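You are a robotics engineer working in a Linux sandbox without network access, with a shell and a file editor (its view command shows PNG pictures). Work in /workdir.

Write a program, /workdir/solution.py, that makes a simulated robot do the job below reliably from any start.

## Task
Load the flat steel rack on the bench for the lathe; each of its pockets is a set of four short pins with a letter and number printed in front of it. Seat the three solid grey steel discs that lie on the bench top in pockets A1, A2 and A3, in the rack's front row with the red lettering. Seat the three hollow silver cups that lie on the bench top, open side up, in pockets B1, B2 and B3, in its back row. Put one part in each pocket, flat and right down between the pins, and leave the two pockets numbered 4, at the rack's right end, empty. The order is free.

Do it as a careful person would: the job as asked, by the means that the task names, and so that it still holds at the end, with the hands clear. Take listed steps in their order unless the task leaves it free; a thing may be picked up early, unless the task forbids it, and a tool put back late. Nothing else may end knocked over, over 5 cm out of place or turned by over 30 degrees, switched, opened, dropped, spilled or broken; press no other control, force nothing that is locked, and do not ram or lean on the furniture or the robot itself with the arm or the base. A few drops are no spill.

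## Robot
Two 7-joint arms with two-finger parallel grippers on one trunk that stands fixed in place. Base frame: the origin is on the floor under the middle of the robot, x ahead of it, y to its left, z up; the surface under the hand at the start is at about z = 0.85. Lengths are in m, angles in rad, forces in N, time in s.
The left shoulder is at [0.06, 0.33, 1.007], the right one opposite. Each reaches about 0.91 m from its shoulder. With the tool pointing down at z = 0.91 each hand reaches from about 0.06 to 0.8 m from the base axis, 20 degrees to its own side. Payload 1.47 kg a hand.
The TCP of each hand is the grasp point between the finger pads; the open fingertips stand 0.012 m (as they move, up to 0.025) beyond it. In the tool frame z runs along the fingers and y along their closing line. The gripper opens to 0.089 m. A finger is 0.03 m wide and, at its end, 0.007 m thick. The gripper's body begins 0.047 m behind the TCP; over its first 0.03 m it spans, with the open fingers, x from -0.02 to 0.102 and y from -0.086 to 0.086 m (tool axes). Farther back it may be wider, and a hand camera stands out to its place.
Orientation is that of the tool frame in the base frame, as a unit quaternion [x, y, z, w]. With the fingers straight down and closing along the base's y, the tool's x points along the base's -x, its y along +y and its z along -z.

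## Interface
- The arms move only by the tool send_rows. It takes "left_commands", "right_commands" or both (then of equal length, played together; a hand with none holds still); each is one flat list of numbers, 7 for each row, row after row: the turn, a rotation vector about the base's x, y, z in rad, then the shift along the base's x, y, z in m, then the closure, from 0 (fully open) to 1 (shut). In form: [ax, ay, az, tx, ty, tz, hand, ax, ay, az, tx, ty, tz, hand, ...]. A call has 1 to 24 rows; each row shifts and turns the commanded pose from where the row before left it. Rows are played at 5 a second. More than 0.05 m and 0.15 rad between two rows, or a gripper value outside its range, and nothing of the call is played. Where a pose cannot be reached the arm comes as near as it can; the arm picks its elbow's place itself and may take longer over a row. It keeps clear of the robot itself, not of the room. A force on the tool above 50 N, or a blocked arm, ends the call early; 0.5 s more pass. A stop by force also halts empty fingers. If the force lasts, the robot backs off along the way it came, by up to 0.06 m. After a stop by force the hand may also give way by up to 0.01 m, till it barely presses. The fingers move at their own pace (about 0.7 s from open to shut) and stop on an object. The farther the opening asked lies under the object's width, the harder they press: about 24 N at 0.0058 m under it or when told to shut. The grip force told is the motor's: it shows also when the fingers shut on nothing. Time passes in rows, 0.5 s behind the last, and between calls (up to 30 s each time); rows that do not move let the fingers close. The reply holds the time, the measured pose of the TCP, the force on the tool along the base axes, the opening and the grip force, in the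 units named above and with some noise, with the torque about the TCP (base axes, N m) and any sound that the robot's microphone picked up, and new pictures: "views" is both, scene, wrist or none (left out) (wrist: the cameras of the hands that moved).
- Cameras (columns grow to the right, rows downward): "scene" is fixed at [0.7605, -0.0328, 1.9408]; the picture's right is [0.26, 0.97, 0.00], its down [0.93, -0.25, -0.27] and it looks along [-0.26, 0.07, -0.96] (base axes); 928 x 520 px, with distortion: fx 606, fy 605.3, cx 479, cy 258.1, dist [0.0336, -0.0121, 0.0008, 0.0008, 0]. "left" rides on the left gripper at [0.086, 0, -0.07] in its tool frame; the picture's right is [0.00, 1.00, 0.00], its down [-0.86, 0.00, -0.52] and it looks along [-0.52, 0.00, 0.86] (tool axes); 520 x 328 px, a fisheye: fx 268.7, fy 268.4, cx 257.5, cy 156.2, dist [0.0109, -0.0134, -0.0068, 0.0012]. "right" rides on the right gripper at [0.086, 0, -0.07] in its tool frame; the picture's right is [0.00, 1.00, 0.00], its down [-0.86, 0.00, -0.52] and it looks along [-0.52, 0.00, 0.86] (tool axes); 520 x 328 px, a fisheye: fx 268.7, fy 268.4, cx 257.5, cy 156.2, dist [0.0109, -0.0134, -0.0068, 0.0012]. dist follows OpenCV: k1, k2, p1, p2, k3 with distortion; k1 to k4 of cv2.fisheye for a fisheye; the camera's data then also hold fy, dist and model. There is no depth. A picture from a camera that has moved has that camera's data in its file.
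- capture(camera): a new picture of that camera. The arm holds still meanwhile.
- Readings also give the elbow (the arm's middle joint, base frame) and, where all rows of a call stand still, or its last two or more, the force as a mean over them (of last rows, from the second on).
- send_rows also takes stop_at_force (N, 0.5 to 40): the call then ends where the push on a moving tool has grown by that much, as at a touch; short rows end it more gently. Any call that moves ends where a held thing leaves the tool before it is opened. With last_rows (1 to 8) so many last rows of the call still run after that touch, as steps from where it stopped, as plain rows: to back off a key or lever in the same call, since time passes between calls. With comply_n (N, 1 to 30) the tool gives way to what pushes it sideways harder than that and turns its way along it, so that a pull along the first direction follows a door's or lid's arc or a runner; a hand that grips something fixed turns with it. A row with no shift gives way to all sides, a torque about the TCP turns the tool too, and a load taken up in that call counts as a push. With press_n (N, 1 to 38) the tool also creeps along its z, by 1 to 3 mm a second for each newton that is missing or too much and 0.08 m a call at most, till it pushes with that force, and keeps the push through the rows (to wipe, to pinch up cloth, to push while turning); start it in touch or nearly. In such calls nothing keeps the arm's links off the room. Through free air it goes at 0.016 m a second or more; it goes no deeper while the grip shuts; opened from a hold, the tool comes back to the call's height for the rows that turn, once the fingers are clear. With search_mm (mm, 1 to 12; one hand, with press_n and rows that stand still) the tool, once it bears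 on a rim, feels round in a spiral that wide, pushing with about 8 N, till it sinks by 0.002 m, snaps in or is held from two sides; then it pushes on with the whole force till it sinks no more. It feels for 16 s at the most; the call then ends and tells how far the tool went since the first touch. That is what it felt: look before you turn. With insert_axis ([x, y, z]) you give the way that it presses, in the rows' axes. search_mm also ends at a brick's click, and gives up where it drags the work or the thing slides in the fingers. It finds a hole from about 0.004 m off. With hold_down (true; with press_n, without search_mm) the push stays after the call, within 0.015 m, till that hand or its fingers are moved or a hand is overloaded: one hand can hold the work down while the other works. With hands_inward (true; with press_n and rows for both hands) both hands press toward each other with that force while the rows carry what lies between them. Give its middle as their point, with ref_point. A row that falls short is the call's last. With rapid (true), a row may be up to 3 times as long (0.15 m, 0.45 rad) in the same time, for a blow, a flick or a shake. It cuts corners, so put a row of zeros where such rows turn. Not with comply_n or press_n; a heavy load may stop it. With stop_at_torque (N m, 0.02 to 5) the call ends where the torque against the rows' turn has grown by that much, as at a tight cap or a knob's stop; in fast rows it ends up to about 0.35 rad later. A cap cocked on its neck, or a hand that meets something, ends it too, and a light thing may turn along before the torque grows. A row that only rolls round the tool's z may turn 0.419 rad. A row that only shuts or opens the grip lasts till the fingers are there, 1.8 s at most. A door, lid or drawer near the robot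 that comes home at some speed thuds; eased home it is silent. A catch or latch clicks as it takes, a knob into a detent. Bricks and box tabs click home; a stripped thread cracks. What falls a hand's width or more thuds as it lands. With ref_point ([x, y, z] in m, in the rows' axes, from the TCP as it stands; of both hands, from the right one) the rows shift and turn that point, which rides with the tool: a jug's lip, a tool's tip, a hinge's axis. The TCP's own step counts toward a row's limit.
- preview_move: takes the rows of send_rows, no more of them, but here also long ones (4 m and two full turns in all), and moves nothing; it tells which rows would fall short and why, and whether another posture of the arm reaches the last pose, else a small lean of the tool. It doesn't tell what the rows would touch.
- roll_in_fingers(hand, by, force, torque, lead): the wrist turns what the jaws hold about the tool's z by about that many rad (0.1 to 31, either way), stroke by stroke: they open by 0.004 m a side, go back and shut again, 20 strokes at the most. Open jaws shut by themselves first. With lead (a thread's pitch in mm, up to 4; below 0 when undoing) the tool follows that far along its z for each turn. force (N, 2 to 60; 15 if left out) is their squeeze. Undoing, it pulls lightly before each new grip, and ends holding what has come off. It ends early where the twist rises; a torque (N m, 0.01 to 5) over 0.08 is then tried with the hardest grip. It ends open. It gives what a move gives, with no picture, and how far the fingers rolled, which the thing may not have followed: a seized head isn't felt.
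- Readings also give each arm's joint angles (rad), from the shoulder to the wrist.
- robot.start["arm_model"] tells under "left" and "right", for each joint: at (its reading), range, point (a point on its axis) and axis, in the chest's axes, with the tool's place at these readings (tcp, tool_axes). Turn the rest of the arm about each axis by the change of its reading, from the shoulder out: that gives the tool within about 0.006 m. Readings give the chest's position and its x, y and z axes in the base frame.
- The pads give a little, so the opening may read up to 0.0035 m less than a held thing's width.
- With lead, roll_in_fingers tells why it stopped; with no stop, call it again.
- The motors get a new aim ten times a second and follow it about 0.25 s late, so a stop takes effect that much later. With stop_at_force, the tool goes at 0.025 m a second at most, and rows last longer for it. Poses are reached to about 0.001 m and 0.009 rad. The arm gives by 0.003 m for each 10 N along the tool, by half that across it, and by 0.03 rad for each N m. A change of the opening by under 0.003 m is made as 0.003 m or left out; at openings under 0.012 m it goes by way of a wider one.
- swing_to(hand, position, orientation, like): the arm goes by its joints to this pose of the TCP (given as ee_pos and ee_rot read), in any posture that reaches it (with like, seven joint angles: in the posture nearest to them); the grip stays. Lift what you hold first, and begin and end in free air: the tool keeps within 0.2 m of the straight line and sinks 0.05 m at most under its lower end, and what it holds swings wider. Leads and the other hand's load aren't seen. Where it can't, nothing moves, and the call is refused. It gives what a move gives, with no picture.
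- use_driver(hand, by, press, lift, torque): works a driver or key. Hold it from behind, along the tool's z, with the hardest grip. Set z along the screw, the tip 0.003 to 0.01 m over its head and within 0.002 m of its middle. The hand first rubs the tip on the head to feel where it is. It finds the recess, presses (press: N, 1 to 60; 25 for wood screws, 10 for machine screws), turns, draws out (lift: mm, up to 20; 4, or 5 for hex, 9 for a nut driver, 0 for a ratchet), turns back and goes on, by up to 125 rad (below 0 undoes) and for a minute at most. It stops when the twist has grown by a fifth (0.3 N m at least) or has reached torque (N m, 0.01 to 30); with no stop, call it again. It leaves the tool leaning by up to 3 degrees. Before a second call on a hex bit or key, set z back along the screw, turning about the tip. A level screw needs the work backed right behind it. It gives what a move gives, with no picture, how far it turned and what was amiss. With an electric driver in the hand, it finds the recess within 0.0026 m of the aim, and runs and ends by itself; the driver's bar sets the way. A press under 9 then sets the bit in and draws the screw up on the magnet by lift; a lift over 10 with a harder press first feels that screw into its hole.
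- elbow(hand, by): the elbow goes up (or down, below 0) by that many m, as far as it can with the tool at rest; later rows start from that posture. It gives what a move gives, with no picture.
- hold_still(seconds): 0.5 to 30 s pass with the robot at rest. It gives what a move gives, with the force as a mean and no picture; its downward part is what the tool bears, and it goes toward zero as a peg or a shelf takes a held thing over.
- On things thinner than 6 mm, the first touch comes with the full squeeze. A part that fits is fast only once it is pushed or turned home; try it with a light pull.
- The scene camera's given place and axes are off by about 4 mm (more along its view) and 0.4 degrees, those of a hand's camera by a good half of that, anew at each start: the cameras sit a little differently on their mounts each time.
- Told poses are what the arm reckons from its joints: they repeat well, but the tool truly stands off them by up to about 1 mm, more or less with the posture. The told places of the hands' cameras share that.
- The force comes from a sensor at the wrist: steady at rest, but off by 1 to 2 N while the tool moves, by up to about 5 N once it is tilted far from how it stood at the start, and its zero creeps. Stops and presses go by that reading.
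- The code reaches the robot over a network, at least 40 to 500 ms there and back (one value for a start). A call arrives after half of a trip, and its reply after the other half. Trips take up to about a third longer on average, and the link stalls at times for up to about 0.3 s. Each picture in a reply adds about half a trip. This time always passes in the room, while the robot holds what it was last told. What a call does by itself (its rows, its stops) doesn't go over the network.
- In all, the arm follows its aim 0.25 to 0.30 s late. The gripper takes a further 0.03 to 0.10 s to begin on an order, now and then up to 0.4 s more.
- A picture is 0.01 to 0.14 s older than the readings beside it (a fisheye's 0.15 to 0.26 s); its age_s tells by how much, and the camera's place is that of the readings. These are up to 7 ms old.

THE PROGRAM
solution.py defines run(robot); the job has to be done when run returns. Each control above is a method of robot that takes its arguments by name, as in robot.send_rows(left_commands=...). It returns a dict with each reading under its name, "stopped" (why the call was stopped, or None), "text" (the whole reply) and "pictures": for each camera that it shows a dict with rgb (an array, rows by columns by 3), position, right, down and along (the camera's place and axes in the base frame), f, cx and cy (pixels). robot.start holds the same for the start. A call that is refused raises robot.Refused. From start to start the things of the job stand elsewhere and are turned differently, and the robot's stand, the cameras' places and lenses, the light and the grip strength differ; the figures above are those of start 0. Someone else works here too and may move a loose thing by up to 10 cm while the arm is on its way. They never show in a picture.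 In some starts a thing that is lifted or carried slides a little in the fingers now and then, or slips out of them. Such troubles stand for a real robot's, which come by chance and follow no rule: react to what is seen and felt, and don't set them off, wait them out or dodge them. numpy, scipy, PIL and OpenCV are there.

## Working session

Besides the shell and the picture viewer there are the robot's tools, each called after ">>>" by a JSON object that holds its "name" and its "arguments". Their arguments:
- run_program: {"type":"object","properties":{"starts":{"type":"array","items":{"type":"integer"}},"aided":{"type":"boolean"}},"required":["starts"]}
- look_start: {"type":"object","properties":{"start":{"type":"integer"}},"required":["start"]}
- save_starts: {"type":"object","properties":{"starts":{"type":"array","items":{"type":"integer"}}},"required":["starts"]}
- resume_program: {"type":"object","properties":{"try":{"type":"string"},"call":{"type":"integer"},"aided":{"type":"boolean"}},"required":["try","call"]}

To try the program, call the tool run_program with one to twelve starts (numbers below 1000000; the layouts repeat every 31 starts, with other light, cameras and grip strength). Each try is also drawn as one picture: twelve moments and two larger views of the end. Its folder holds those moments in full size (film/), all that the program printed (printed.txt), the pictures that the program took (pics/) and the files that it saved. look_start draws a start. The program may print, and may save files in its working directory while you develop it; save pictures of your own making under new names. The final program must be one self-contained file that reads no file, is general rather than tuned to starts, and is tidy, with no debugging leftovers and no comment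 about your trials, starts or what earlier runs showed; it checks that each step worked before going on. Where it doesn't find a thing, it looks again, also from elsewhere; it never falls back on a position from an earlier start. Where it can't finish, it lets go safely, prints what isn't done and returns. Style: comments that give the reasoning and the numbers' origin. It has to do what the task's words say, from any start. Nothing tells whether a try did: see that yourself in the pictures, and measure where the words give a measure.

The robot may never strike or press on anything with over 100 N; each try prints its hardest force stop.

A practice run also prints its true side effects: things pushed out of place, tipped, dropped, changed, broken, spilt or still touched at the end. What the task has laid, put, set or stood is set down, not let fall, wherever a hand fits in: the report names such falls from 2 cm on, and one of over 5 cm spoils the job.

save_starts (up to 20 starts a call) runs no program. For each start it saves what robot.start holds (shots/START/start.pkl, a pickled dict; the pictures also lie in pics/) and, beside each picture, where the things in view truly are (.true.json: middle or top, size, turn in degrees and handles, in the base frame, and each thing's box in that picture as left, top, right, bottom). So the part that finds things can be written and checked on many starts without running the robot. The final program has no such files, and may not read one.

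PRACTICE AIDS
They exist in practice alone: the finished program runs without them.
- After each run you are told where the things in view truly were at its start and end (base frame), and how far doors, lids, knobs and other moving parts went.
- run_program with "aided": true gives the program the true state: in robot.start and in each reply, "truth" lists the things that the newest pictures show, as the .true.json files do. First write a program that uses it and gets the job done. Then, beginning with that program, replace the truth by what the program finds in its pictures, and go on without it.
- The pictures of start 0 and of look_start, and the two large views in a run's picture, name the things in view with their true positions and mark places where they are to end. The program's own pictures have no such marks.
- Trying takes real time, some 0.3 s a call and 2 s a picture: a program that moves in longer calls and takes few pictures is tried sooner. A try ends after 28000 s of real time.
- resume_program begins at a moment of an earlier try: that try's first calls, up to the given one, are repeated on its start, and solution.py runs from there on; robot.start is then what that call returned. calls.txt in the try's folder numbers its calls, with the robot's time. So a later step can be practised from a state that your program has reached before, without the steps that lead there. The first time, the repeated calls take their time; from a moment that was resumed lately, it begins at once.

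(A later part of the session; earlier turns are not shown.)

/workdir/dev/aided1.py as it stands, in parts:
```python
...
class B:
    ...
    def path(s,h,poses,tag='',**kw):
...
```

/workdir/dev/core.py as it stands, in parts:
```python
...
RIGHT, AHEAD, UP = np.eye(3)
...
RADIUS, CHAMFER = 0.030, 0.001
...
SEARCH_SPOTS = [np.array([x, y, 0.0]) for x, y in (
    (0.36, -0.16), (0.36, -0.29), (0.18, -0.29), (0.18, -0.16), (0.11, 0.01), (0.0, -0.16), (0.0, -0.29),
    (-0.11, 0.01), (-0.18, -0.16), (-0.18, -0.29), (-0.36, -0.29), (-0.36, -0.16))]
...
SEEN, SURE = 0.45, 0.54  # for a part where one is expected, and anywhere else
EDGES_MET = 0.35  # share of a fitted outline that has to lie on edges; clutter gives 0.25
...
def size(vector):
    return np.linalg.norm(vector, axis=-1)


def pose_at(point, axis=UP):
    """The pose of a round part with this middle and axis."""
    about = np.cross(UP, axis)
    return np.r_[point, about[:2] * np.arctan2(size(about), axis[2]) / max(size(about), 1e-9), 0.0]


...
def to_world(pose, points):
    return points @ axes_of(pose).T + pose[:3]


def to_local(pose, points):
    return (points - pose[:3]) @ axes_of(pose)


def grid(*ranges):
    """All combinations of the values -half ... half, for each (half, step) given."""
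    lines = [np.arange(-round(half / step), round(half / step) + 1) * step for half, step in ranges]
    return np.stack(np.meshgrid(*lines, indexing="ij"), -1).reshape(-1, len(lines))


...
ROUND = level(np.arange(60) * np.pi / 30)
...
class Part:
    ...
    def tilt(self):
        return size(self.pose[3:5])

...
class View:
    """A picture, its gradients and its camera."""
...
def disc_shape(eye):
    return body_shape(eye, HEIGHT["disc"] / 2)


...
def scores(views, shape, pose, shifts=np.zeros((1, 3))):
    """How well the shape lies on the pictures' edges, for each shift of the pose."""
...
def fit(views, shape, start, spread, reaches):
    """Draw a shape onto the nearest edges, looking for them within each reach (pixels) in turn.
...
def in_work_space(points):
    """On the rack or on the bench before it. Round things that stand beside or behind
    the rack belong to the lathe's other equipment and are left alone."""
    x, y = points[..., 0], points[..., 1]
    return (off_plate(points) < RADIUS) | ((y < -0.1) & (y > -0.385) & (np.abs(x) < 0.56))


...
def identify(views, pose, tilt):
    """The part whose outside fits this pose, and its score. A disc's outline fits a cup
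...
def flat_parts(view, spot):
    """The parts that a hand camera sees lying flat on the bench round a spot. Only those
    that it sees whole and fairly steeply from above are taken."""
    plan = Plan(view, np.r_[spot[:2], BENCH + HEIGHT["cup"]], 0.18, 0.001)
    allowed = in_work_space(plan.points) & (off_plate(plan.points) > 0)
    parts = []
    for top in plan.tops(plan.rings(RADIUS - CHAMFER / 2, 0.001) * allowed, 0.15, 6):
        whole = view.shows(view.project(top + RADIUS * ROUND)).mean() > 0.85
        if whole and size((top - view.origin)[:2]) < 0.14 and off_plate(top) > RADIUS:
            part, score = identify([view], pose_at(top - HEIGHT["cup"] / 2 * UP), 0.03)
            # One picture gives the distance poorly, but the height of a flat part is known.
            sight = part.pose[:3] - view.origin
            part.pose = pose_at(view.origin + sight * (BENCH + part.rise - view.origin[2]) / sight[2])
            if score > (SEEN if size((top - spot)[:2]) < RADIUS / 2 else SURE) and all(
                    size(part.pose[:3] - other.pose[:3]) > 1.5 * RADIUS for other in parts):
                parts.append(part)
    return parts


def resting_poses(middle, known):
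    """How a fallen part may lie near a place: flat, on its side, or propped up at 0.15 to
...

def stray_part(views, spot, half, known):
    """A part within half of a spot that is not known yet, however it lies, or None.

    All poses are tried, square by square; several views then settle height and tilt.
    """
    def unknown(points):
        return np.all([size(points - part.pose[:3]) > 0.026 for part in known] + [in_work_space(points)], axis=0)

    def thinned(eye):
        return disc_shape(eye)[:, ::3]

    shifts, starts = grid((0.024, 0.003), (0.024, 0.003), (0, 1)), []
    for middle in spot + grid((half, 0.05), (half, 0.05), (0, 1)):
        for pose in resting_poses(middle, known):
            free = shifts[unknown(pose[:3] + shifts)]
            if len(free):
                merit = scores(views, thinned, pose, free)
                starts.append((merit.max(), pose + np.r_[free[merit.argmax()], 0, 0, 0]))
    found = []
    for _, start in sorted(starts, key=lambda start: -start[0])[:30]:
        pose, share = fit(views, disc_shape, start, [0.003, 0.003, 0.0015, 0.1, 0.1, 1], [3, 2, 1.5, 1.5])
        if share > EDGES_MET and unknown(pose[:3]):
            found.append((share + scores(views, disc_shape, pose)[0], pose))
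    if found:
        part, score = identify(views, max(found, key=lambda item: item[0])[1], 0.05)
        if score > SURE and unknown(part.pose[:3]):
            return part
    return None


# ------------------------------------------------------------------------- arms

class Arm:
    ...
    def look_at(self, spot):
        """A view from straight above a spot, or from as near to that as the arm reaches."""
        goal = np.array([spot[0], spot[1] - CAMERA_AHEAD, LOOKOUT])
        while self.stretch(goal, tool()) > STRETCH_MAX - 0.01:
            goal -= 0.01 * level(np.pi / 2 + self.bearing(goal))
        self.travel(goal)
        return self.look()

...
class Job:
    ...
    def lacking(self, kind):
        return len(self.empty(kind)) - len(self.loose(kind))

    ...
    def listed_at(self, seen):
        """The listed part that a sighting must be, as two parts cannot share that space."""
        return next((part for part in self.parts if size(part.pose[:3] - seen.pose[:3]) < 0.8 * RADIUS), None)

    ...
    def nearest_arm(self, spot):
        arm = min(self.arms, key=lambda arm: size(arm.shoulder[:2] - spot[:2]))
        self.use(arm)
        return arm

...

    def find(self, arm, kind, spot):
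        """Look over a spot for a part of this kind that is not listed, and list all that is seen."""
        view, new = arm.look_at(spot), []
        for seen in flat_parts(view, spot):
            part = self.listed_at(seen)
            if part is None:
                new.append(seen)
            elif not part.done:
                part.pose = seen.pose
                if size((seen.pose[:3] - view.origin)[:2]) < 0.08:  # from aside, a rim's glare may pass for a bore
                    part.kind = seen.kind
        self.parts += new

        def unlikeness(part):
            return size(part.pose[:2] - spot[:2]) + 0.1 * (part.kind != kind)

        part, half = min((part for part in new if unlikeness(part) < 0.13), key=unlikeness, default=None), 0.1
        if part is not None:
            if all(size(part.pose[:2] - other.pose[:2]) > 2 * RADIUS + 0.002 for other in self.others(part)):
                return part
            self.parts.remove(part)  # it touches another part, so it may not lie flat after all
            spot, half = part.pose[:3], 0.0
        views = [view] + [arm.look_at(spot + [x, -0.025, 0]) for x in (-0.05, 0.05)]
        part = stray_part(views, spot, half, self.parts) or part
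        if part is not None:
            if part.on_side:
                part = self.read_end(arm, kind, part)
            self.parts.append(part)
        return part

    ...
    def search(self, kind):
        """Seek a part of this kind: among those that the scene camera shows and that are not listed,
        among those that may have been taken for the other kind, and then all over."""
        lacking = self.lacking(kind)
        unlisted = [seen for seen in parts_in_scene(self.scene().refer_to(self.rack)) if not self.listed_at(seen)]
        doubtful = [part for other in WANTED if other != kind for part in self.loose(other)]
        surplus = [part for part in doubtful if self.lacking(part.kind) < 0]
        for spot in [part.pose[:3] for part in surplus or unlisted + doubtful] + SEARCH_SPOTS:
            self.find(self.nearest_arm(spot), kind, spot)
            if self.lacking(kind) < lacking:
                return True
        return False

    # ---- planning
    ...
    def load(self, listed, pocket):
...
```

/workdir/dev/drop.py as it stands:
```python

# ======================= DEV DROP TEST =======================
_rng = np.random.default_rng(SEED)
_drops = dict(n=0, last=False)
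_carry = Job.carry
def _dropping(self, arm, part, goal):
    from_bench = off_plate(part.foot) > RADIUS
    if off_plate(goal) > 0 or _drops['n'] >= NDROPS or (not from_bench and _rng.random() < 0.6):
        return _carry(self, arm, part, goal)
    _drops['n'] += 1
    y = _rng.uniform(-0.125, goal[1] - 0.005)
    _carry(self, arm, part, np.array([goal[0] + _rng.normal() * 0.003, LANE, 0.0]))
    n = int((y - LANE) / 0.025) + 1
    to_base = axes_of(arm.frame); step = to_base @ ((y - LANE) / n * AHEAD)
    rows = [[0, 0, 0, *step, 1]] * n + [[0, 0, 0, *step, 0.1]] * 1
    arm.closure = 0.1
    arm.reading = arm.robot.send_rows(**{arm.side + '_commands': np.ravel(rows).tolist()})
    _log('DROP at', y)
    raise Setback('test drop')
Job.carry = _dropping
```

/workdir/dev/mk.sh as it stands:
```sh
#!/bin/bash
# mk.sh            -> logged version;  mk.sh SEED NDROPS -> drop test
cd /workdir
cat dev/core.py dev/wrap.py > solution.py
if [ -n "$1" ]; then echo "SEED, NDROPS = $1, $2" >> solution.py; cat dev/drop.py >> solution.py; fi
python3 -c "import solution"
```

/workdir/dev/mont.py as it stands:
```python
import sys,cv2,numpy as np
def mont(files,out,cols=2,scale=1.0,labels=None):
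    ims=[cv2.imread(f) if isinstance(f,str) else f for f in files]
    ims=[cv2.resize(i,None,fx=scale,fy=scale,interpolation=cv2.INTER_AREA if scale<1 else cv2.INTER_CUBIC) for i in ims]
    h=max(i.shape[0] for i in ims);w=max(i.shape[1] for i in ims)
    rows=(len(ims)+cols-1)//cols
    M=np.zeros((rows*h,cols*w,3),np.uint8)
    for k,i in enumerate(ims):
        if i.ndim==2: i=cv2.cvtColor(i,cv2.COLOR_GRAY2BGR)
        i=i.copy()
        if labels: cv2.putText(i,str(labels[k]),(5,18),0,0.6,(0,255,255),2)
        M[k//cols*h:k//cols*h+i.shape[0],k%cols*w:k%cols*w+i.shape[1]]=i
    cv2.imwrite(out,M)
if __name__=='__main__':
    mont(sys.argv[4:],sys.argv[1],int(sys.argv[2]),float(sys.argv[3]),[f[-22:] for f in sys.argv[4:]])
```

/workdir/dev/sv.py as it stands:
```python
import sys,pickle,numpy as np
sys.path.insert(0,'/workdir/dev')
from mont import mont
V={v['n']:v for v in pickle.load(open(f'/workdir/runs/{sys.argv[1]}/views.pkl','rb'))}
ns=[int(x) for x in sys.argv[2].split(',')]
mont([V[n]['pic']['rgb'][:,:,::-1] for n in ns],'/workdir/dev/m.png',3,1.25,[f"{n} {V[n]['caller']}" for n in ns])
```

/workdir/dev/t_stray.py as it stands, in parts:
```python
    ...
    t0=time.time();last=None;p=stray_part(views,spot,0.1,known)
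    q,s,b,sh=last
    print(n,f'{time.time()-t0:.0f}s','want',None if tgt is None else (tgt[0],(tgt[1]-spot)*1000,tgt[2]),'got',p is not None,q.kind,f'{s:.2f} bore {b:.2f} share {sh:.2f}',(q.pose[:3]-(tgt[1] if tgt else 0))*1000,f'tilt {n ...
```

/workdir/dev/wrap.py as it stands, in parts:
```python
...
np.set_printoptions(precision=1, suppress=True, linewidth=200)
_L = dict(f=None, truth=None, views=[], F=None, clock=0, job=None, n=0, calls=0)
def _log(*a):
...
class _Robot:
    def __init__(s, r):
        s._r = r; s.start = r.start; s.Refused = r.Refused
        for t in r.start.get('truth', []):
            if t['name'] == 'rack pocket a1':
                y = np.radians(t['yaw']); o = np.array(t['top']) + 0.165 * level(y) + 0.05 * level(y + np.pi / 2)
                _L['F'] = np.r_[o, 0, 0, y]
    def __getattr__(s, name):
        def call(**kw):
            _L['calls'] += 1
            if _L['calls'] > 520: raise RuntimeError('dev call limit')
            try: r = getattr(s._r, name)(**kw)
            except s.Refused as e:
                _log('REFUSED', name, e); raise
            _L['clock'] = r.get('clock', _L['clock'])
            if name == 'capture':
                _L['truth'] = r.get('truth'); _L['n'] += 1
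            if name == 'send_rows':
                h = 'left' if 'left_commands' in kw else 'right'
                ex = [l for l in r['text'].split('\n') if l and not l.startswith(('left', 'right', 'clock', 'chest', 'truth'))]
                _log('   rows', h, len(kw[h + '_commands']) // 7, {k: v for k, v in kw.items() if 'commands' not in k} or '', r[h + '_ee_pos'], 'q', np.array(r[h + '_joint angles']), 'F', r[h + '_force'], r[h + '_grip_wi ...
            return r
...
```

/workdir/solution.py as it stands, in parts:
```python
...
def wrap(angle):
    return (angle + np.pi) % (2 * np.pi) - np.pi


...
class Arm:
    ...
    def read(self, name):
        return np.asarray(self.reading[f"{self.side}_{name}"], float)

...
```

```bash
cd /workdir; sed -i 's/if whole and size((top - view.origin)\[:2\]) < 0.14 and/if whole and size((top - view.origin)[:2]) < 0.13 and/' dev/core.py; ls runs/007_start1; sed -n 40,56p runs/007_start1/calls.txt | cut -c1-200; grep -n "DROP" runs/007_start1/log.txt; python3 - <<'EOF'
import pickle,glob
f=sorted(glob.glob('/workdir/shots/*/start.pkl'))
print(len(f))
s=pickle.load(open('/workdir/shots/1/start.pkl','rb'))
print(s.keys()); print(s['arm_model']['left']['point'][0], s['arm_model']['right']['point'][0], s['chest position'])
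EOF
```

```text
calls.txt
film
film.png
log.txt
pics
printed.txt
solution.py
views.pkl
40 88.3 s hold_still
41 88.6 s capture
42 91.6 s send_rows
43 92.8 s hold_still
44 93.1 s capture
45 94.9 s send_rows
46 96.5 s send_rows
47 97.8 s send_rows
48 99.8 s send_rows
49 101.0 s hold_still
50 102.2 s send_rows
51 103.8 s send_rows
52 104.8 s send_rows
53 106.2 s send_rows
54 107.4 s hold_still
55 107.7 s capture
56 109.9 s send_rows
55:[48 99.8] DROP at -0.10049286583766226
92:[78 150.2] DROP at -0.07198865315821747
125:[106 198.2] DROP at -0.055436146817242585
167:[143 263.4] DROP at -0.12031495074867837
196:[167 296.1] DROP at -0.03351563675272269
40
dict_keys(['stopped', 'text', 'clock', 'left_ee_pos', 'left_ee_rot', 'left_force', 'left_torque', 'left_grip_width', 'left_gripper_force', 'left_joint angles', 'left_elbow', 'right_ee_pos', 'right_ee_rot', 'right_force', 'right_torque', 'right_grip_width', 'right_gripper_force', 'right_joint angles', 'right_elbow', 'chest position', 'chest axes', 'pictures', 'arm_model'])
[0.06, 0.33, 0.0] [0.06, -0.33, 0.0] [0.0, 0.0001, 1.007]
```

```bash
cd /workdir; python3 - <<'EOF'
s=open('dev/wrap.py').read()
s=s.replace('''        s._r = r; s.start = r.start; s.Refused = r.Refused
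        for t in r.start.get('truth', []):
''','''        s._r = r; s.start = dict(r.start); s.Refused = r.Refused
        if 'arm_model' not in s.start or 'scene' not in s.start.get('pictures', {}):
            s.start.update(r.hold_still(seconds=0.5)); c = r.capture(camera='scene')
            s.start['pictures'] = c['pictures']; s.start['truth'] = c.get('truth', [])
            s.start['arm_model'] = dict(left=dict(point=[[0.06, 0.33, 0]]), right=dict(point=[[0.06, -0.33, 0]]))
            s.start.setdefault('chest position', [0, 0, 1.007])
        for t in s.start.get('truth', []):
''')
s=s.replace("if _L['calls'] > 520","if _L['calls'] > _L['limit']").replace("n=0, calls=0)","n=0, calls=0, limit=520)")
open('dev/wrap.py','w').write(s)
EOF
dev/mk.sh; echo "_L['limit'] = 110" >> solution.py; cat dev/o_scene.txt
```

```text
(no output)
```

>>> {"name": "resume_program", "arguments": {"try": "007_start1", "call": 52, "aided": true}}

```text
start 1: the program crashed; ended at 462 s after 112 calls; force stops 0; side effects: none; picture: runs/008_start1/film.png
truly, at the start (base frame, m): turned bearing cup middle [0.55, 0.2, 0.863], turned -90.0 degrees; rack pocket b1 top [0.765, 0.065, 0.862], turned -90.0 degrees; turned bearing cup middle [0.55, 0.04, 0.863], turned -90.0 degrees; rack pocket b2 top [0.765, -0.045, 0.862], turned -90.0 degrees; turned bearing cup middle [0.55, -0.12, 0.863], turned -90.0 degrees; rack pocket b3 top [0.765, -0.155, 0.862], turned -90.0 degrees; steel billet middle [0.552, 0.306, 0.864], turned -128.0 degrees; rack pocket a1 top [0.665, 0.065, 0.862], turned -90.0 degrees; steel billet middle [0.472, -0.205, 0.864], turned -167.0 degrees; rack pocket a2 top [0.665, -0.045, 0.862], turned -90.0 degrees; steel billet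 middle [0.557, -0.27, 0.864], turned -91.0 degrees; rack pocket a3 top [0.665, -0.155, 0.862], turned -90.0 degrees; parts scale tare button middle [0.639, 0.205, 0.869], slid to -0.0 (shut 0.0, open 0.002)
truly, at the end (base frame, m): turned bearing cup middle [0.55, 0.2, 0.863], turned -90.0 degrees; rack pocket b1 top [0.765, 0.065, 0.862], turned -90.0 degrees; turned bearing cup middle [0.55, 0.04, 0.863], turned -90.0 degrees; rack pocket b2 top [0.765, -0.045, 0.862], turned -90.0 degrees; turned bearing cup middle [0.569, -0.117, 0.88], turned -85.0 degrees; rack pocket b3 top [0.765, -0.155, 0.862], turned -90.0 degrees; steel billet middle [0.552, 0.306, 0.864], turned -128.0 degrees; rack pocket a1 top [0.665, 0.065, 0.862], turned -90.0 degrees; steel billet middle [0.472, -0.205, 0.864], turned -167.0 degrees; rack pocket a2 top [0.665, -0.045, 0.862], turned -90.0 degrees; steel billet middle [0.557, -0.27, 0.864], turned -91.0 degrees; rack pocket a3 top [0.665, -0.155, 0.862], turned -90.0 degrees; parts scale tare button middle [0.639, 0.205, 0.869], slid to -0.0 (shut 0.0, open 0.002)
truly, parts that move: parts scale tare button slides from 0 (shut) to 2 (open) mm: -0 at the start, -0 to -0 on the way, -0 at the end; left bench drawer slides from 0 (shut) to 380 (open) mm: 0 at the start, 0 to 0 on the way, 0 at the end; gauge plunger slides from 0 (shut) to 80 (open) mm: -0 at the start, -0 to -0 on the way, -0 at the end; right bench drawer slides from 0 (shut) to 380 (open) mm: 0 at the start, 0 to 0 on the way, 0 at the end
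Traceback (most recent call last):
  File "solution.py", line 1232, in run
    try: _run(_Robot(robot))
         ~~~~^^^^^^^^^^^^^^^
  File "solution.py", line 1146, in run
    job.work()
    ~~~~~~~~^^
  File "solution.py", line 1129, in work
    self.fill(kind)
    ~~~~~~~~~^^^^^^
  File "solution.py", line 1117, in fill
    worth_seeking = self.search(kind)
  File "solution.py", line 1203, in g
    try: r = f(*a, **k)
             ~^^^^^^^^^
  File "solution.py", line 889, in search
    self.find(self.nearest_arm(spot), kind, spot)
    ~~~~~~~~~^^^^^^^^^^^^^^^^^^^^^^^^^^^^^^^^^^^^
  File "solution.py", line 853, in find
    views = [view] + [arm.look_at(spot + [x, -0.025, 0]) for x in (-0.05, 0.05)]
                      ~~~~~~~~~~~^^^^^^^^^^^^^^^^^^^^^^^
  File "solution.py", line 686, in look_at
    self.travel(goal)
    ~~~~~~~~~~~^^^^^^
  File "solution.py", line 668, in travel
    self.move(goal, tool())
    ~~~~~~~~~^^^^^^^^^^^^^^
  File "solution.py", line 631, in move
    stopped = self.send([(turn_between(a[1], b[1]), b[0] - a[0]) for a, b in zip(poses, poses[1:])], **options)
  File "solution.py", line 606, in send
    self.reading = self.robot.send_rows(**{f"{self.side}_commands": some.ravel().tolist()}, **options)
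                   ~~~~~~~~~~~~~~~~~~~~^^^^^^^^^^^^^^^^^^^^^^^^^^^^^^^^^^^^^^^^^^^^^^^^^^^^^^^^^^^^^^^
  File "solution.py", line 1186, in call
    if _L['calls'] > _L['limit']: raise RuntimeError('dev call limit')
                                  ^^^^^^^^^^^^^^^^^^^^^^^^^^^^^^^^^^^^
RuntimeError: dev call limit
```

```bash
cd /workdir; grep -v "   rows" runs/008_start1/log.txt | cut -c1-330; cat dev/o_scene.txt
```

```text
[0 0.0] search_rack [  714.1  -102.1   864.4    -0.     -0.  -1576.6] (3.8s)
[6 120.7] search_rack [  713.2  -101.8   866.9    -0.     -0.  -1576.1] (4.3s)
[6 120.7] parts_in_scene cup [-141.  -165.     1.5] t[0. 0.] <cup err [-1.   0.   0.5] tilt 0>; cup [-301.5 -165.     1.5] t[0. 0.] <cup err [-1.5  0.   0.5] tilt 0>; disc [ 169.5 -159.     1. ] t[0. 0.] <disc err [-0.5 -1.  -1. ] tilt 0>; disc [-406.5 -162.     1. ] t[0. 0.] <disc err [-0.5  1.  -1. ] tilt 0>; disc [ 105.  -244
[6 120.7] survey ended (10.2s)
[10 130.3] parts_in_scene cup [-141.  -165.     1.5] t[0. 0.] <cup err [-1.   0.   0.5] tilt 0>; cup [-301.5 -165.     1.5] t[0. 0.] <cup err [-1.5  0.   0.5] tilt 0>; disc [ 169.5 -159.     1. ] t[0. 0.] <disc err [-0.5 -1.  -1. ] tilt 0>; disc [-406.5 -162.     1. ] t[0. 0.] <disc err [-0.5  1.  -1. ] tilt 0>; disc [ 105. -243
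[14 140.0] look #3 right [  60.5 -104.3  130.1] (0.1s)
[14 140.0] fit_rack [ 0.8  3.2  3.5  1.  -1.   5.9] (3.1s)
[18 148.1] look #4 right [ 169.7 -213.8  130.5] (0.1s)
[18 148.1] flat_parts 0.93 disc [ 169.8 -158.4    2. ] t[0. 0.] <disc err [-0.2 -0.4  0. ] tilt 0>; 0.72 disc [ 105.1 -242.8    2.1] t[0. 0.] <disc err [0.1 0.2 0.1] tilt 0> (0.3s)
[21 151.3] look #5 right [ 120.1 -239.2  130.4] (0.1s)
[24 154.6] look #6 right [ 218.9 -238.4  129.6] (0.1s)
[24 154.6] stray_part None (41.4s)
[30 198.3] look #7 left [ -61.2 -105.2  130.4] (0.1s)
[30 198.3] fit_rack [-1.6  3.6  2.9  0.  -0.1  6.6] (1.1s)
[34 205.2] look #8 left [-405.5 -217.9  129.9] (0.1s)
[34 205.2] flat_parts 0.93 cup [-300.7 -164.1    1.7] t[0. 0.] <cup err [-0.7  0.9  0.7] tilt 0>; 0.97 disc [-405.8 -161.4    2. ] t[0. 0.] <disc err [0.2 1.6 0. ] tilt 0> (0.4s)
[37 208.5] look #9 left [-456.5 -241.9  129.9] (0.1s)
[40 211.7] look #10 left [-356.8 -242.2  130.3] (0.1s)
[40 211.7] stray_part None (14.1s)
[46 237.7] look #11 right [ 104.9 -299.4  129.5] (0.1s)
[46 237.7] flat_parts 0.83 disc [ 105.1 -241.9    2. ] t[0. 0.] <disc err [0.1 1.1 0. ] tilt 0> (0.4s)
[49 241.0] look #12 right [  54.9 -324.6  130. ] (0.1s)
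[52 244.2] look #13 right [ 155.  -324.8  129.9] (0.1s)
[52 244.2] stray_part None (25.0s)
[55 272.9] look #14 right [ 360.6 -214.4  130.1] (0.1s)
[55 272.9] flat_parts none (0.3s)
[58 276.2] look #15 right [ 309.9 -240.   129.8] (0.1s)
[61 279.4] look #16 right [ 409.7 -240.4  130.8] (0.1s)
[61 279.4] stray_part None (11.3s)
[64 293.9] look #17 right [ 360.1 -344.9  129.3] (0.1s)
[64 293.9] flat_parts none (0.3s)
[67 297.1] look #18 right [ 310.1 -370.2  130.2] (0.1s)
[70 300.2] look #19 right [ 410.6 -370.   129.6] (0.1s)
[70 300.2] stray_part None (6.4s)
[73 310.4] look #20 right [ 180.1 -345.7  130.4] (0.1s)
[73 310.4] flat_parts 0.88 disc [ 105.3 -242.8    2.2] t[0. 0.] <disc err [0.3 0.2 0.2] tilt 0> (0.4s)
[76 313.8] look #21 right [ 129.9 -369.3  129.9] (0.1s)
[79 316.9] look #22 right [ 229.7 -370.5  130.1] (0.1s)
[79 316.9] stray_part None (17.6s)
[82 338.1] look #23 right [ 179.7 -214.9  130.4] (0.1s)
[82 338.1] flat_parts 0.92 disc [ 170.2 -157.8    2. ] t[0. 0.] <disc err [0.2 0.2 0. ] tilt 0>; 0.72 disc [ 105.4 -242.5    2.2] t[0. 0.] <disc err [0.4 0.5 0.2] tilt 0> (0.3s)
[85 341.3] look #24 right [ 130.9 -239.8  130. ] (0.1s)
[88 344.5] look #25 right [ 229.4 -240.4  129.9] (0.1s)
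[88 344.5] stray_part None (39.6s)
[91 379.2] look #26 right [111.4 -44.6 130.7] (0.1s)
[91 379.2] flat_parts none (0.2s)
[94 383.2] look #27 right [ 59.4 -70.  129.2] (0.1s)
[97 386.4] look #28 right [160.1 -69.6 130.2] (0.1s)
[97 386.4] stray_part None (38.7s)
[101 421.4] look #29 right [  -0.3 -214.5  129.5] (0.1s)
[101 421.4] flat_parts none (0.3s)
[104 424.6] look #30 right [ -49.5 -240.2  130.4] (0.1s)
[107 428.8] look #31 right [  49.2 -239.9  129.8] (0.1s)
[107 428.8] stray_part None (34.4s)
[110 461.8] look #32 right [   0.3 -345.   130.1] (0.1s)
[110 461.8] flat_parts 0.92 disc [ 104.4 -243.2    2.2] t[0. 0.] <disc err [-0.6 -0.2  0.2] tilt 0> (0.4s)
[111 461.8] Traceback (most recent call last):
  File "solution.py", line 1232, in run
    try: _run(_Robot(robot))
         ~~~~^^^^^^^^^^^^^^^
  File "solution.py", line 1146, in run
    job.work()
    ~~~~~~~~^^
  File "solution.py", line 1129, in work
    self.fill(kind)
    ~~~~~~~~~^^^^^^
  File "solution.py", line 1117, in fill
    worth_seeking = self.search(kind)
  File "solution.py", line 1203, in g
    try: r = f(*a, **k)
             ~^^^^^^^^^
  File "solution.py", line 889, in search
    self.find(self.nearest_arm(spot), kind, spot)
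    ~~~~~~~~~^^^^^^^^^^^^^^^^^^^^^^^^^^^^^^^^^^^^
  File "solution.py", line 853, in find
    views = [view] + [arm.look_at(spot + [x, -0.025, 0]) for x in (-0.05, 0.05)]
                      ~~~~~~~~~~~^^^^^^^^^^^^^^^^^^^^^^^
  File "solution.py", line 686, in look_at
    self.travel(goal)
    ~~~~~~~~~~~^^^^^^
  File "solution.py", line 668, in travel
    self.move(goal, tool())
    ~~~~~~~~~^^^^^^^^^^^^^^
  File "solution.py", line 631, in move
    stopped = self.send([(turn_between(a[1], b[1]), b[0] - a[0]) for a, b in zip(poses, poses[1:])], **options)
  File "solution.py", line 606, in send
    self.reading = self.robot.send_rows(**{f"{self.side}_commands": some.ravel().tolist()}, **options)
                   ~~~~~~~~~~~~~~~~~~~~^^^^^^^^^^^^^^^^^^^^^^^^^^^^^^^^^^^^^^^^^^^^^^^^^^^^^^^^^^^^^^^
  File "solution.py", line 1186, in call
    if _L['calls'] > _L['limit']: raise RuntimeError('dev call limit')
                                  ^^^^^^^^^^^^^^^^^^^^^^^^^^^^^^^^^^^^
RuntimeError: dev call limit

0 [-0.7  1.3  0.1] -90.1 4.3s 1.2s ok-t0.15/2 ok-t0.17/1 ok-t0.21/2 ok-s0.01/1 ok-s0.01/1 ok-s0.02/1 X(0.46,-0.10) X(0.44,-0.12)
1 [-1.5 -2.1  4. ] -90.3 3.7s 1.2s ok-t0.18/1 ok-t0.19/0 ok-t0.17/1 ok-s0.01/1 ok-s0.03/1 ok-s0.02/1
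2 [7.5 7.8 6.3] -89.6 3.3s 1.1s ok-t0.12/1 ok-t0.11/1 ok-s0.01/2 ok-t0.10/2 ok-s0.02/2 ok-s0.02/1 X(0.11,-0.34)
3 [-3.9  3.4 -1.4] -89.7 3.3s 1.2s ok-t0.30/0 ok-t0.19/1 ok-t0.14/0 ok-s0.02/1 ok-s0.02/1 ok-s0.04/1 X(0.25,-0.36)
4 [ 5.9 -6.9 -0.1] -90.2 3.1s 1.1s ok-t0.22/0 ok-t0.15/1 ok-t0.17/0 ok-s0.04/1 ok-s0.04/1 ok-s0.04/3
5 [-2.   5.2 -2.9] -89.8 3.0s 1.1s ok-t0.11/0 ok-t0.10/1 ok-s0.04/1 ok-t0.09/2 ok-s0.02/1 WRONG-s0.13/2 X(0.13,-0.36) X(-0.36,-0.35)
6 [ 4.6 -9.6  3.5] -134.8 2.8s 0.9s ok-t0.23/0 ok-t0.12/0 ok-t0.13/1 ok-s0.01/1 ok-s0.03/3 ok-s0.02/3 X(0.08,-0.22) X(-0.21,-0.09)
7 [10.4 -1.1 -0.3] -90.0 3.2s 1.2s ok-t0.08/2 ok-t0.10/1 ok-s0.01/0 ok-t0.11/2 WRONG-s0.10/7 ok-s0.05/2 X(-0.29,-0.27)
8 [-7.4  1.1 -1.5] -90.2 3.0s 1.2s ok-t0.12/1 ok-t0.11/0 ok-s0.02/2 ok-s0.01/2 ok-t0.10/0 WRONG-s0.20/1 X(-0.42,-0.35) X(-0.32,-0.27)
9 [6.1 0.1 0.1] -89.9 2.8s 1.1s ok-t0.14/2 ok-t0.19/2 ok-s0.00/1 ok-s0.04/1 ok-t0.10/1 ok-s0.02/1 X(0.46,-0.10) X(0.43,-0.12)
10 [-8.7  2.5 -0.6] -90.0 3.0s 1.1s ok-t0.21/2 ok-t0.27/2 WRONG-s0.08/1 ok-s0.02/1 ok-s0.02/1 X(0.46,-0.10) ok-t0.17/3 X(0.43,-0.12)
11 [-5.8  3.2  2.8] -89.6 2.8s 1.1s ok-t0.20/0 ok-t0.14/1 ok-s0.04/0 ok-t0.13/0 ok-s0.03/1 ok-s0.06/1 X(-0.21,-0.09)
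12 [-7.2 -3.2  3.1] -89.9 2.7s 1.1s ok-t0.22/0 ok-t0.12/0 ok-t0.15/1 ok-s0.03/1 ok-s0.02/1 ok-s0.01/1 X(0.15,-0.29) X(-0.21,-0.09)
13 [ 4.5 -2.2 -3.3] -90.2 3.1s 1.2s ok-t0.17/1 ok-t0.15/1 ok-s0.04/5 ok-s0.02/2 ok-s0.01/2 ok-t0.10/3 X(0.46,-0.10) X(0.44,-0.12)
14 [ 1.3 -7.4  0. ] -89.9 2.8s 1.1s ok-t0.19/2 ok-t0.21/1 ok-s0.01/1 ok-s0.01/1 ok-s0.02/4 ok-t0.11/2 X(0.23,-0.30) X(0.43,-0.12)
15 [-1.8 -2.6 -3.5] -90.2 3.2s 1.1s ok-t0.12/0 ok-t0.11/1 ok-s0.01/3 ok-s0.02/1 WRONG-s0.12/1 ok-t0.16/3 X(0.03,-0.31)
16 [ -2.9 -10.    0.3] -89.7 3.0s 1.1s ok-t0.17/2 ok-s0.01/2 ok-t0.15/1 ok-s0.02/1 ok-s0.01/1 X(0.47,-0.10) ok-t0.09/0 X(-0.38,-0.36)
17 [10.5 -0.2 -1. ] -89.7 2.8s 1.1s ok-t0.18/1 ok-t0.15/2 ok-s0.01/2 ok-s0.04/4 ok-t0.12/2 ok-s0.06/3 X(0.43,-0.12)
18 [-4.  -0.6  0.5] -90.3 3.0s 1.1s ok-t0.22/2 ok-t0.22/2 ok-t0.15/2 ok-s0.01/2 ok-s0.02/1 ok-s0.01/2 X(0.09,-0.31) X(0.47,-0.10)
19 [ 0.1  5.3 -2.5] -89.7 3.9s 1.1s ok-t0.10/2 ok-t0.09/2 ok-s0.01/2 ok-t0.12/2 ok-s0.02/1 ok-s0.02/2 X(-0.32,-0.28) X(-0.20,-0.32)
20 [ 0.1 -7.3  2.1] -89.8 3.5s 1.0s ok-t0.23/0 ok-t0.16/1 ok-t0.13/0 ok-s0.01/2 ok-s0.07/3 ok-s0.01/1
21 [-2.4  7.8  1.2] -90.0 3.7s 1.1s ok-t0.23/2 ok-t0.18/3 ok-t0.20/3 ok-s0.01/1 ok-s0.01/2 ok-s0.06/2
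22 [-3.  -5.6 -5.9] -89.9 2.8s 1.1s ok-t0.15/2 ok-t0.18/1 ok-s0.01/2 ok-s0.03/3 ok-s0.01/2 ok-t0.11/3 X(0.47,-0.10) X(0.44,-0.12)
23 [1.1 4.7 0.9] -89.6 2.9s 1.1s ok-t0.19/1 ok-t0.24/0 ok-s0.01/1 ok-s0.02/1 ok-s0.02/1 ok-t0.12/1 X(0.43,-0.12) X(-0.21,-0.08)
24 [-9.6  1.3 -1.2] -90.8 2.7s 1.1s WRONG-t0.08/1 ok-t0.09/1 ok-s0.01/1 ok-s0.02/1 ok-s0.02/1 X(0.18,-0.31) ok-t0.11/9 X(-0.39,-0.35)
25 [-8.   4.1  4.2] -89.6 2.9s 1.0s ok-t0.14/1 ok-t0.14/0 ok-s0.03/1 ok-s0.03/1 ok-t0.13/2 WRONG-s0.10/2
26 [ 9.3  9.8 -4.3] -90.4 2.7s 1.1s ok-t0.17/1 ok-t0.14/1 ok-s0.02/2 ok-s0.02/3 ok-s0.01/1 ok-t0.10/2 X(0.46,-0.10) X(-0.35,-0.33)
27 [ 3.3  2.2 -1.6] -90.4 2.8s 1.1s ok-t0.16/0 ok-s0.01/1 ok-t0.11/1 ok-s0.03/3 ok-s0.02/1 ok-t0.11/3 X(-0.11,-0.30) X(-0.33,-0.29)
28 [2.9 0.9 5.9] -90.1 2.7s 1.1s ok-t0.26/0 ok-t0.16/1 ok-s0.02/1 ok-t0.18/0 ok-s0.01/1 ok-s0.03/2 X(-0.31,-0.32)
29 [-1.4 -2.2 -4.3] -89.8 3.0s 1.1s ok-t0.15/1 ok-t0.13/0 ok-s0.01/2 ok-s0.02/1 ok-s0.02/3 X(0.46,-0.11) ok-t0.13/2 X(-0.44,-0.36)
30 [-3.4 -2.1 -3.9] -90.2 2.9s 1.2s ok-t0.29/1 ok-t0.20/1 ok-t0.14/0 ok-s0.01/2 ok-s0.02/2 ok-s0.01/1 X(-0.01,-0.16) X(0.29,-0.19)
31 [-4.   6.4  3.2] -90.0 2.9s 1.1s ok-t0.17/3 ok-t0.22/2 ok-s0.02/2 ok-s0.03/3 ok-s0.02/3 X(0.14,-0.36) ok-t0.15/5 X(0.43,-0.12)
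32 [1.7 0.1 1.2] -90.2 2.8s 1.2s ok-t0.23/0 ok-t0.26/1 ok-t0.22/1 ok-s0.01/1 ok-s0.01/0 ok-s0.03/2 X(-0.00,-0.18) X(0.17,-0.35)
33 [ 1.8  0.7 -3.1] -90.0 3.1s 1.1s ok-t0.16/1 ok-t0.11/1 ok-t0.10/2 ok-s0.01/1 ok-s0.06/1 ok-s0.04/7 X(0.01,-0.35) X(-0.21,-0.09)
34 [-8.8 -4.5  2.7] -89.9 2.8s 1.1s ok-t0.19/2 ok-t0.24/2 ok-s0.01/3 ok-t0.10/1 ok-s0.04/4 ok-s0.01/2 X(0.46,-0.10) X(0.44,-0.12)
35 [ 2.6  3.3 -3.2] -89.9 2.7s 1.1s ok-t0.18/1 ok-t0.17/1 ok-s0.02/1 ok-s0.01/0 ok-s0.01/2 X(0.46,-0.10) ok-t0.13/2 X(-0.39,-0.35)
36 [5.5 6.5 1.6] -89.9 3.4s 1.0s ok-t0.25/2 ok-t0.24/0 ok-t0.26/2 ok-s0.02/1 ok-s0.03/2 ok-s0.02/1 X(0.46,-0.12)
37 [7.7 5.2 0.9] -135.6 2.7s 1.1s ok-t0.23/1 ok-t0.17/0 ok-s0.02/1 ok-s0.01/1 ok-s0.01/1 X(0.03,-0.14) X(-0.02,-0.26)
38 [-1.  -4.2 -1.3] -89.9 2.7s 1.2s ok-t0.17/0 ok-t0.09/2 ok-s0.01/0 ok-t0.09/2 WRONG-s0.10/2 WRONG-s0.10/9 X(-0.32,-0.31) X(0.13,-0.31)
39 [ 0.2 -0.4 -0.9] -89.9 2.7s 1.1s ok-t0.15/1 ok-t0.14/0 ok-s0.02/1 ok-s0.03/3 ok-t0.12/2 X(0.09,-0.30) WRONG-s0.39/2 X(0.19,-0.35)
```

```bash
cd /workdir; export OMP_NUM_THREADS=1 OPENBLAS_NUM_THREADS=1; python3 dev/sv.py 008_start1 29,30,31; cat > dev/t_one.py <<'EOF'
import sys,time,pickle; sys.path.insert(0,'dev')
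import core
from core import *
np.set_printoptions(precision=1,suppress=True,linewidth=220)
r=sys.argv[1];L=pickle.load(open(f'runs/{r}/views.pkl','rb'));V={v['n']:v for v in L}
def mk(v):
    w=View(v['pic']);w.origin,w.axes=v['origin'],v['axes'];return w
_fit=core.fit
def ft(views,shape,start,spread,reaches):
    p,s=_fit(views,shape,start,spread,reaches)
    if len(reaches)==4: print('  fit',start[:3]*1000,np.degrees(start[3:5]),'->',p[:3]*1000,np.degrees(p[3:5]),f'share {s:.2f} score {scores(views,disc_shape,p)[0]:.2f}')
    return p,s
core.fit=ft
n=int(sys.argv[2])
views=[mk(V[n+i]) for i in range(3)];T=V[n]['true'];spot=np.r_[views[0].origin[:2],0]
print(T)
known=[Part(t[0],pose_at(t[1])) for t in T if t[2]<3 and t[1][2]<0.02]
t0=time.time();p=stray_part(views,spot,0.1,known);print(p,time.time()-t0)
EOF
python3 dev/t_one.py 008_start1 29
```

```text
[('cup', array([-0.3, -0.2,  0. ]), 0), ('cup', array([-0.1, -0.2,  0. ]), 0), ('cup', array([ 0. , -0.1,  0. ]), 90), ('disc', array([-0.4, -0.2,  0. ]), 0), ('disc', array([ 0.1, -0.2,  0. ]), 0), ('disc', array([ 0.2, -0.2,  0. ]), 0)]
  fit [-123.3 -163.4   22.2] [14.9  8.6] -> [-123.6 -164.    22.2] [16.2  8.5] share 0.31 score 0.57
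  fit [-123.3 -169.4   22.2] [ 8.6 14.9] -> [-123.5 -169.5   22.3] [ 8.  16.2] share 0.26 score 0.56
  fit [-123.3 -163.4   22.2] [17.2  0. ] -> [-123.4 -164.    22.2] [17.   0.7] share 0.29 score 0.56
  fit [-123.3 -166.4   22.2] [-8.6 14.9] -> [-124.  -166.    22.2] [-7.6 14.7] share 0.27 score 0.52
  fit [-123.3 -169.4   22.2] [-14.9   8.6] -> [-123.1 -170.    22. ] [-15.9   6. ] share 0.27 score 0.54
  fit [-123.3 -172.4   22.2] [ 0.  17.2] -> [-123.8 -172.1   22.3] [-0.3 18. ] share 0.28 score 0.53
  fit [-120.3 -166.4   18.3] [ 4.3 -7.4] -> [-121.2 -165.7   18.6] [ 5.5 -6.7] share 0.31 score 0.53
  fit [-114.3 -169.4   25.7] [-4.5 25.4] -> [-114.8 -169.    25.6] [-5.  24.1] share 0.21 score 0.51
  fit [-120.3 -169.4   18.3] [4.3 7.4] -> [-120.  -169.6   18.2] [4.3 6.9] share 0.25 score 0.50
  fit [-120.3 -172.4   18.3] [-4.3  7.4] -> [-119.7 -173.    18.3] [-3.8  7. ] share 0.25 score 0.50
  fit [-120.3 -163.4   22.2] [14.9 -8.6] -> [-119.6 -163.2   22.1] [16.3 -9.2] share 0.29 score 0.52
  fit [-120.3 -169.4   22.2] [-17.2   0. ] -> [-120.1 -170.3   22.2] [-16.1  -0.7] share 0.28 score 0.53
  fit [-120.3 -166.4   18.3] [-8.6  0. ] -> [-121.  -166.8   18.4] [-9.6 -1.2] share 0.28 score 0.52
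  fit [-117.3 -166.4   22.2] [ -0.  -17.2] -> [-117.8 -166.8   22.3] [ -1.  -16.1] share 0.26 score 0.53
  fit [-120.3 -169.4   18.3] [8.6 0. ] -> [-120.3 -169.1   18.1] [ 9.  -1.1] share 0.26 score 0.53
  fit [-123.3 -169.4   22.2] [-14.9  -8.6] -> [-123.4 -169.3   22.3] [-16.6  -9.2] share 0.29 score 0.53
  fit [-120.3 -163.4   18.7] [13.3 40.9] -> [-120.4 -163.2   18.7] [13.  41.4] share 0.21 score 0.48
  fit [-123.3 -169.4   25.7] [-25.8   0. ] -> [-123.2 -169.3   25.5] [-26.5   0. ] share 0.30 score 0.51
  fit [-120.3 -163.4   25.7] [24.2  8.8] -> [-119.7 -163.9   25.7] [24.4  8.4] share 0.26 score 0.52
  fit [-120.3 -163.4   25.7] [19.8 16.6] -> [-120.4 -163.1   25.6] [20. 17.] share 0.29 score 0.50
  fit [-120.3 -166.4   18.3] [-4.3 -7.4] -> [-120.9 -166.8   18.4] [-4.2 -7.1] share 0.31 score 0.53
  fit [-117.3 -166.4   25.7] [ 4.5 25.4] -> [-116.9 -165.8   25.5] [ 4.1 25.4] share 0.24 score 0.49
  fit [-120.3 -169.4   25.7] [12.9 22.3] -> [-120.3 -169.6   25.6] [12.8 22.1] share 0.28 score 0.52
  fit [-117.3 -169.4   28.5] [24.3 24.3] -> [-117.2 -169.8   28.5] [23.6 24. ] share 0.24 score 0.48
  fit [-114.3 -169.4   25.7] [-12.9  22.3] -> [-114.4 -169.6   25.7] [-13.6  21.6] share 0.22 score 0.52
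  fit [-123.3 -169.4   25.7] [-19.8  16.6] -> [-123.3 -169.5   25.8] [-20.1  16.9] share 0.29 score 0.52
  fit [-120.3 -169.4   18.7] [-21.5  37.2] -> [-119.3 -169.1   18.5] [-21.1  36.2] share 0.23 score 0.49
  fit [-120.3 -163.4   25.7] [25.8  0. ] -> [-120.1 -163.1   25.6] [26.  -1.5] share 0.26 score 0.49
  fit [-120.3 -172.4   16.5] [-17.2  29.8] -> [-120.6 -172.3   16.7] [-16.1  29.4] share 0.28 score 0.54
  fit [-123.3 -160.4   30.7] [34.8 25.3] -> [-123.3 -160.    30.8] [35.  24.9] share 0.28 score 0.50
None 30.5040340423584
```

View /workdir/dev/m.png

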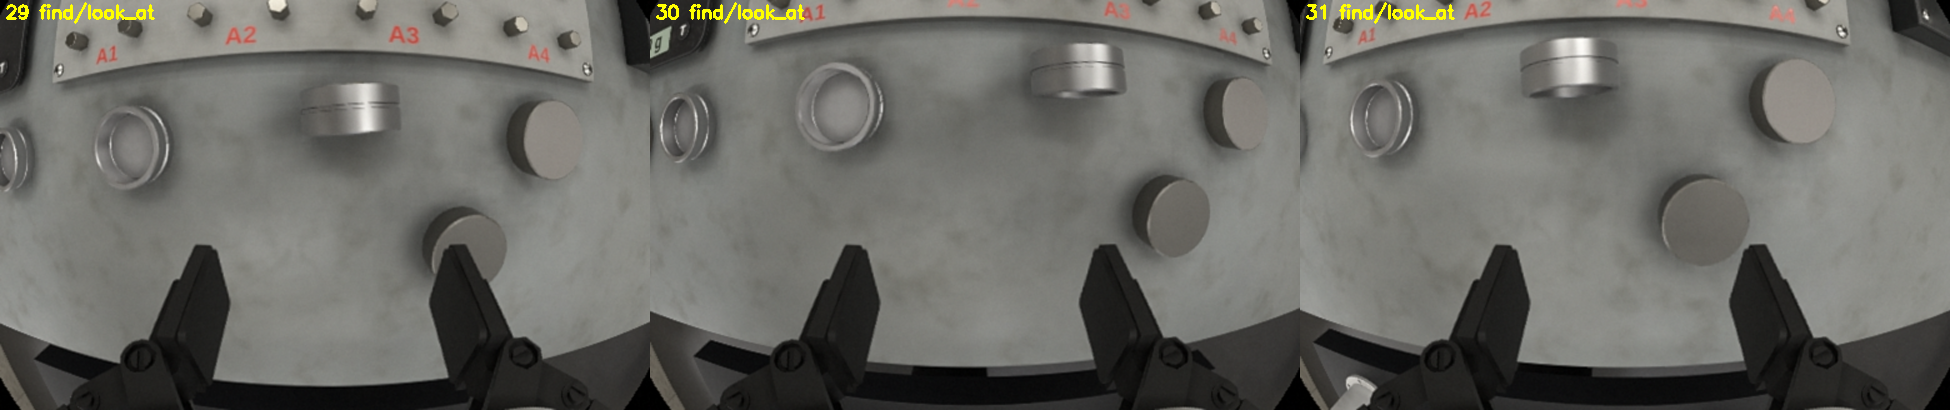

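```bash
cd /workdir; export OMP_NUM_THREADS=1 OPENBLAS_NUM_THREADS=1; cat > dev/ed3.py <<'EOF'
s=open('dev/core.py').read()
def rep(a,b):
    global s
    assert s.count(a)==1,(s.count(a),a)
    s=s.replace(a,b)
def between(a,b,new):
    global s
    i=s.index(a); j=s.index(b,i)
    s=s[:i]+new+s[j:]
between('''def stray_part(views, spot, half, known):''','''# ------------------------------------------------------------------------- arms''','''def has_room(pose, known, shifts=np.zeros((1, 3))):
    """For each shift of a pose, whether a part could lie there: in the work space, and reaching
    no further into a known part than the 6 mm that both poses together may be off."""
    probes = np.concatenate([0.9 * RADIUS * ROUND[::5] + z * UP for z in (-0.01, 0.01)] + [np.zeros((1, 3))])
    points, room = to_world(pose, probes) + shifts[:, None], in_work_space(pose[:3] + shifts)
    for part in known:
        if size(part.pose[:3] - pose[:3]) < 4 * RADIUS:
            local = to_local(part.pose, points)
            room &= ((size(local[..., :2]) > 0.9 * RADIUS) | (np.abs(local[..., 2]) > 0.011)).all(1)
    return room


def stray_part(views, spot, half, known):
    """A part within half of a spot that is not known yet, however it lies, or None.

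    All poses are tried, square by square; several views then settle height and tilt.
    """
    def thinned(eye):
        return disc_shape(eye)[:, ::3]

    shifts, starts = grid((0.024, 0.003), (0.024, 0.003), (0, 1)), []
    for middle in spot + grid((half, 0.05), (half, 0.05), (0, 1)):
        here = []
        for pose in resting_poses(middle, known):
            free = shifts[has_room(pose, known, shifts)]
            if len(free):
                merit = scores(views, thinned, pose, free)
                here.append((merit.max(), pose + np.r_[free[merit.argmax()], 0, 0, 0]))
        starts += sorted(here, key=lambda start: -start[0])[:12]
    found = []
    for _, start in sorted(starts, key=lambda start: -start[0])[:48]:
        pose, share = fit(views, disc_shape, start, [0.003, 0.003, 0.0015, 0.1, 0.1, 1], [3, 2, 1.5, 1.5])
        if share > EDGES_MET and has_room(pose, known)[0]:
            found.append((share + scores(views, disc_shape, pose)[0], pose))
    if found:
        part, score = identify(views, max(found, key=lambda item: item[0])[1], 0.05)
        if score > SURE:
            return part
    return None


''')
between('''    def find(self, arm, kind, spot):''','''        def unlikeness(part):''','''    def note(self, view, spot):
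        """List the parts that lie flat on the bench round a spot; returns those not listed before."""
        new = []
        for seen in flat_parts(view, spot):
            part = self.listed_at(seen)
            if part is None:
                new.append(seen)
            elif not part.done:
                part.pose = seen.pose
                if size((seen.pose[:3] - view.origin)[:2]) < 0.08:  # from aside, a rim's glare may pass for a bore
                    part.kind = seen.kind
        self.parts += new
        return new

    def find(self, arm, kind, spot):
        """Look round a spot for a part that is not listed, at best of this kind, and list it."""
''')
rep('''        part, half = min((part for part in new if unlikeness(part) < 0.13), key=unlikeness, default=None), 0.1
''','''        view, half = arm.look_at(spot), 0.1
        part = min((part for part in self.note(view, spot) if unlikeness(part) < 0.13), key=unlikeness, default=None)
''')
rep('''        for spot in [part.pose[:3] for part in surplus or unlisted + doubtful] + SEARCH_SPOTS:
            self.find(self.nearest_arm(spot), kind, spot)
            if self.lacking(kind) < lacking:
                return True
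        return False
''','''        for spot in [part.pose[:3] for part in surplus + unlisted + doubtful]:
            self.note(self.nearest_arm(spot).look_at(spot), spot)
            if self.lacking(kind) < lacking:
                return True
        for spot in SEARCH_SPOTS:
            self.find(self.nearest_arm(spot), kind, spot)
            if self.lacking(kind) < lacking:
                return True
        return False
''')
open('dev/core.py','w').write(s)
EOF
python3 dev/ed3.py; sed -i 's/    q,s,b,sh=last/    if last is None: print(n,f"{time.time()-t0:.0f}s want",tgt,"got None");continue\n    q,s,b,sh=last/' dev/t_stray.py
python3 dev/t_stray.py 007_start1 11,18,24,37,41,44,50,53,89 > dev/o1.txt & python3 dev/t_stray.py 008_start1 4,8,11,14,20,23,26,29; wait; cat dev/o1.txt
```

```text
4 43s want None got None
8 15s want None got True cup 0.66 bore 0.64 share 0.38 [-308.6 -163.6   11.6] tilt 33 [ -0.1 -33.2]
11 28s want ('cup', array([ 0. , -0.1,  0. ]), 90) got None
14 14s want None got None
20 16s want None got None
23 37s want None got None
26 47s want None got None
29 25s want ('cup', array([16.3, 11.4, 18. ]), 90) got True disc 0.66 bore 0.00 share 0.59 [-0.4  0.5 -3. ] tilt 92 [91.5  6.6]
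11 39s want ('cup', array([-33.9, -72.6,  18. ]), 90) got True disc 0.65 bore 0.00 share 0.45 [-0.5 -1.  -1.6] tilt 90 [89.6  8.3]
18 46s want ('cup', array([  2.6, -23.7,  31. ]), 0) got True cup 0.82 bore 0.77 share 0.72 [-0.1 -0.  -0.9] tilt 2 [ 2.2 -0.4]
24 41s want ('cup', array([ -0.7, -16.8,  23. ]), 19) got True cup 0.72 bore 0.73 share 0.51 [-0.6 -0.6 -2.5] tilt 15 [12.8 -8.2]
37 51s want ('cup', array([  0.6, -35.4,  26. ]), 27) got True cup 0.77 bore 0.74 share 0.51 [ 0.3  0.7 -1.2] tilt 28 [27.7 -0.6]
41 26s want None got None
44 8s want None got None
50 33s want ('cup', array([-0.9, -1.9, 26. ]), 27) got True cup 0.65 bore 0.55 share 0.46 [-2.4 -3.1 -4.2] tilt 9 [5.  7.8]
53 13s want None got None
89 52s want ('cup', array([ 2.5,  1.4, 26. ]), 27) got True cup 0.76 bore 0.69 share 0.47 [ 0.1  0.6 -1.7] tilt 27 [27.1  0.1]
```

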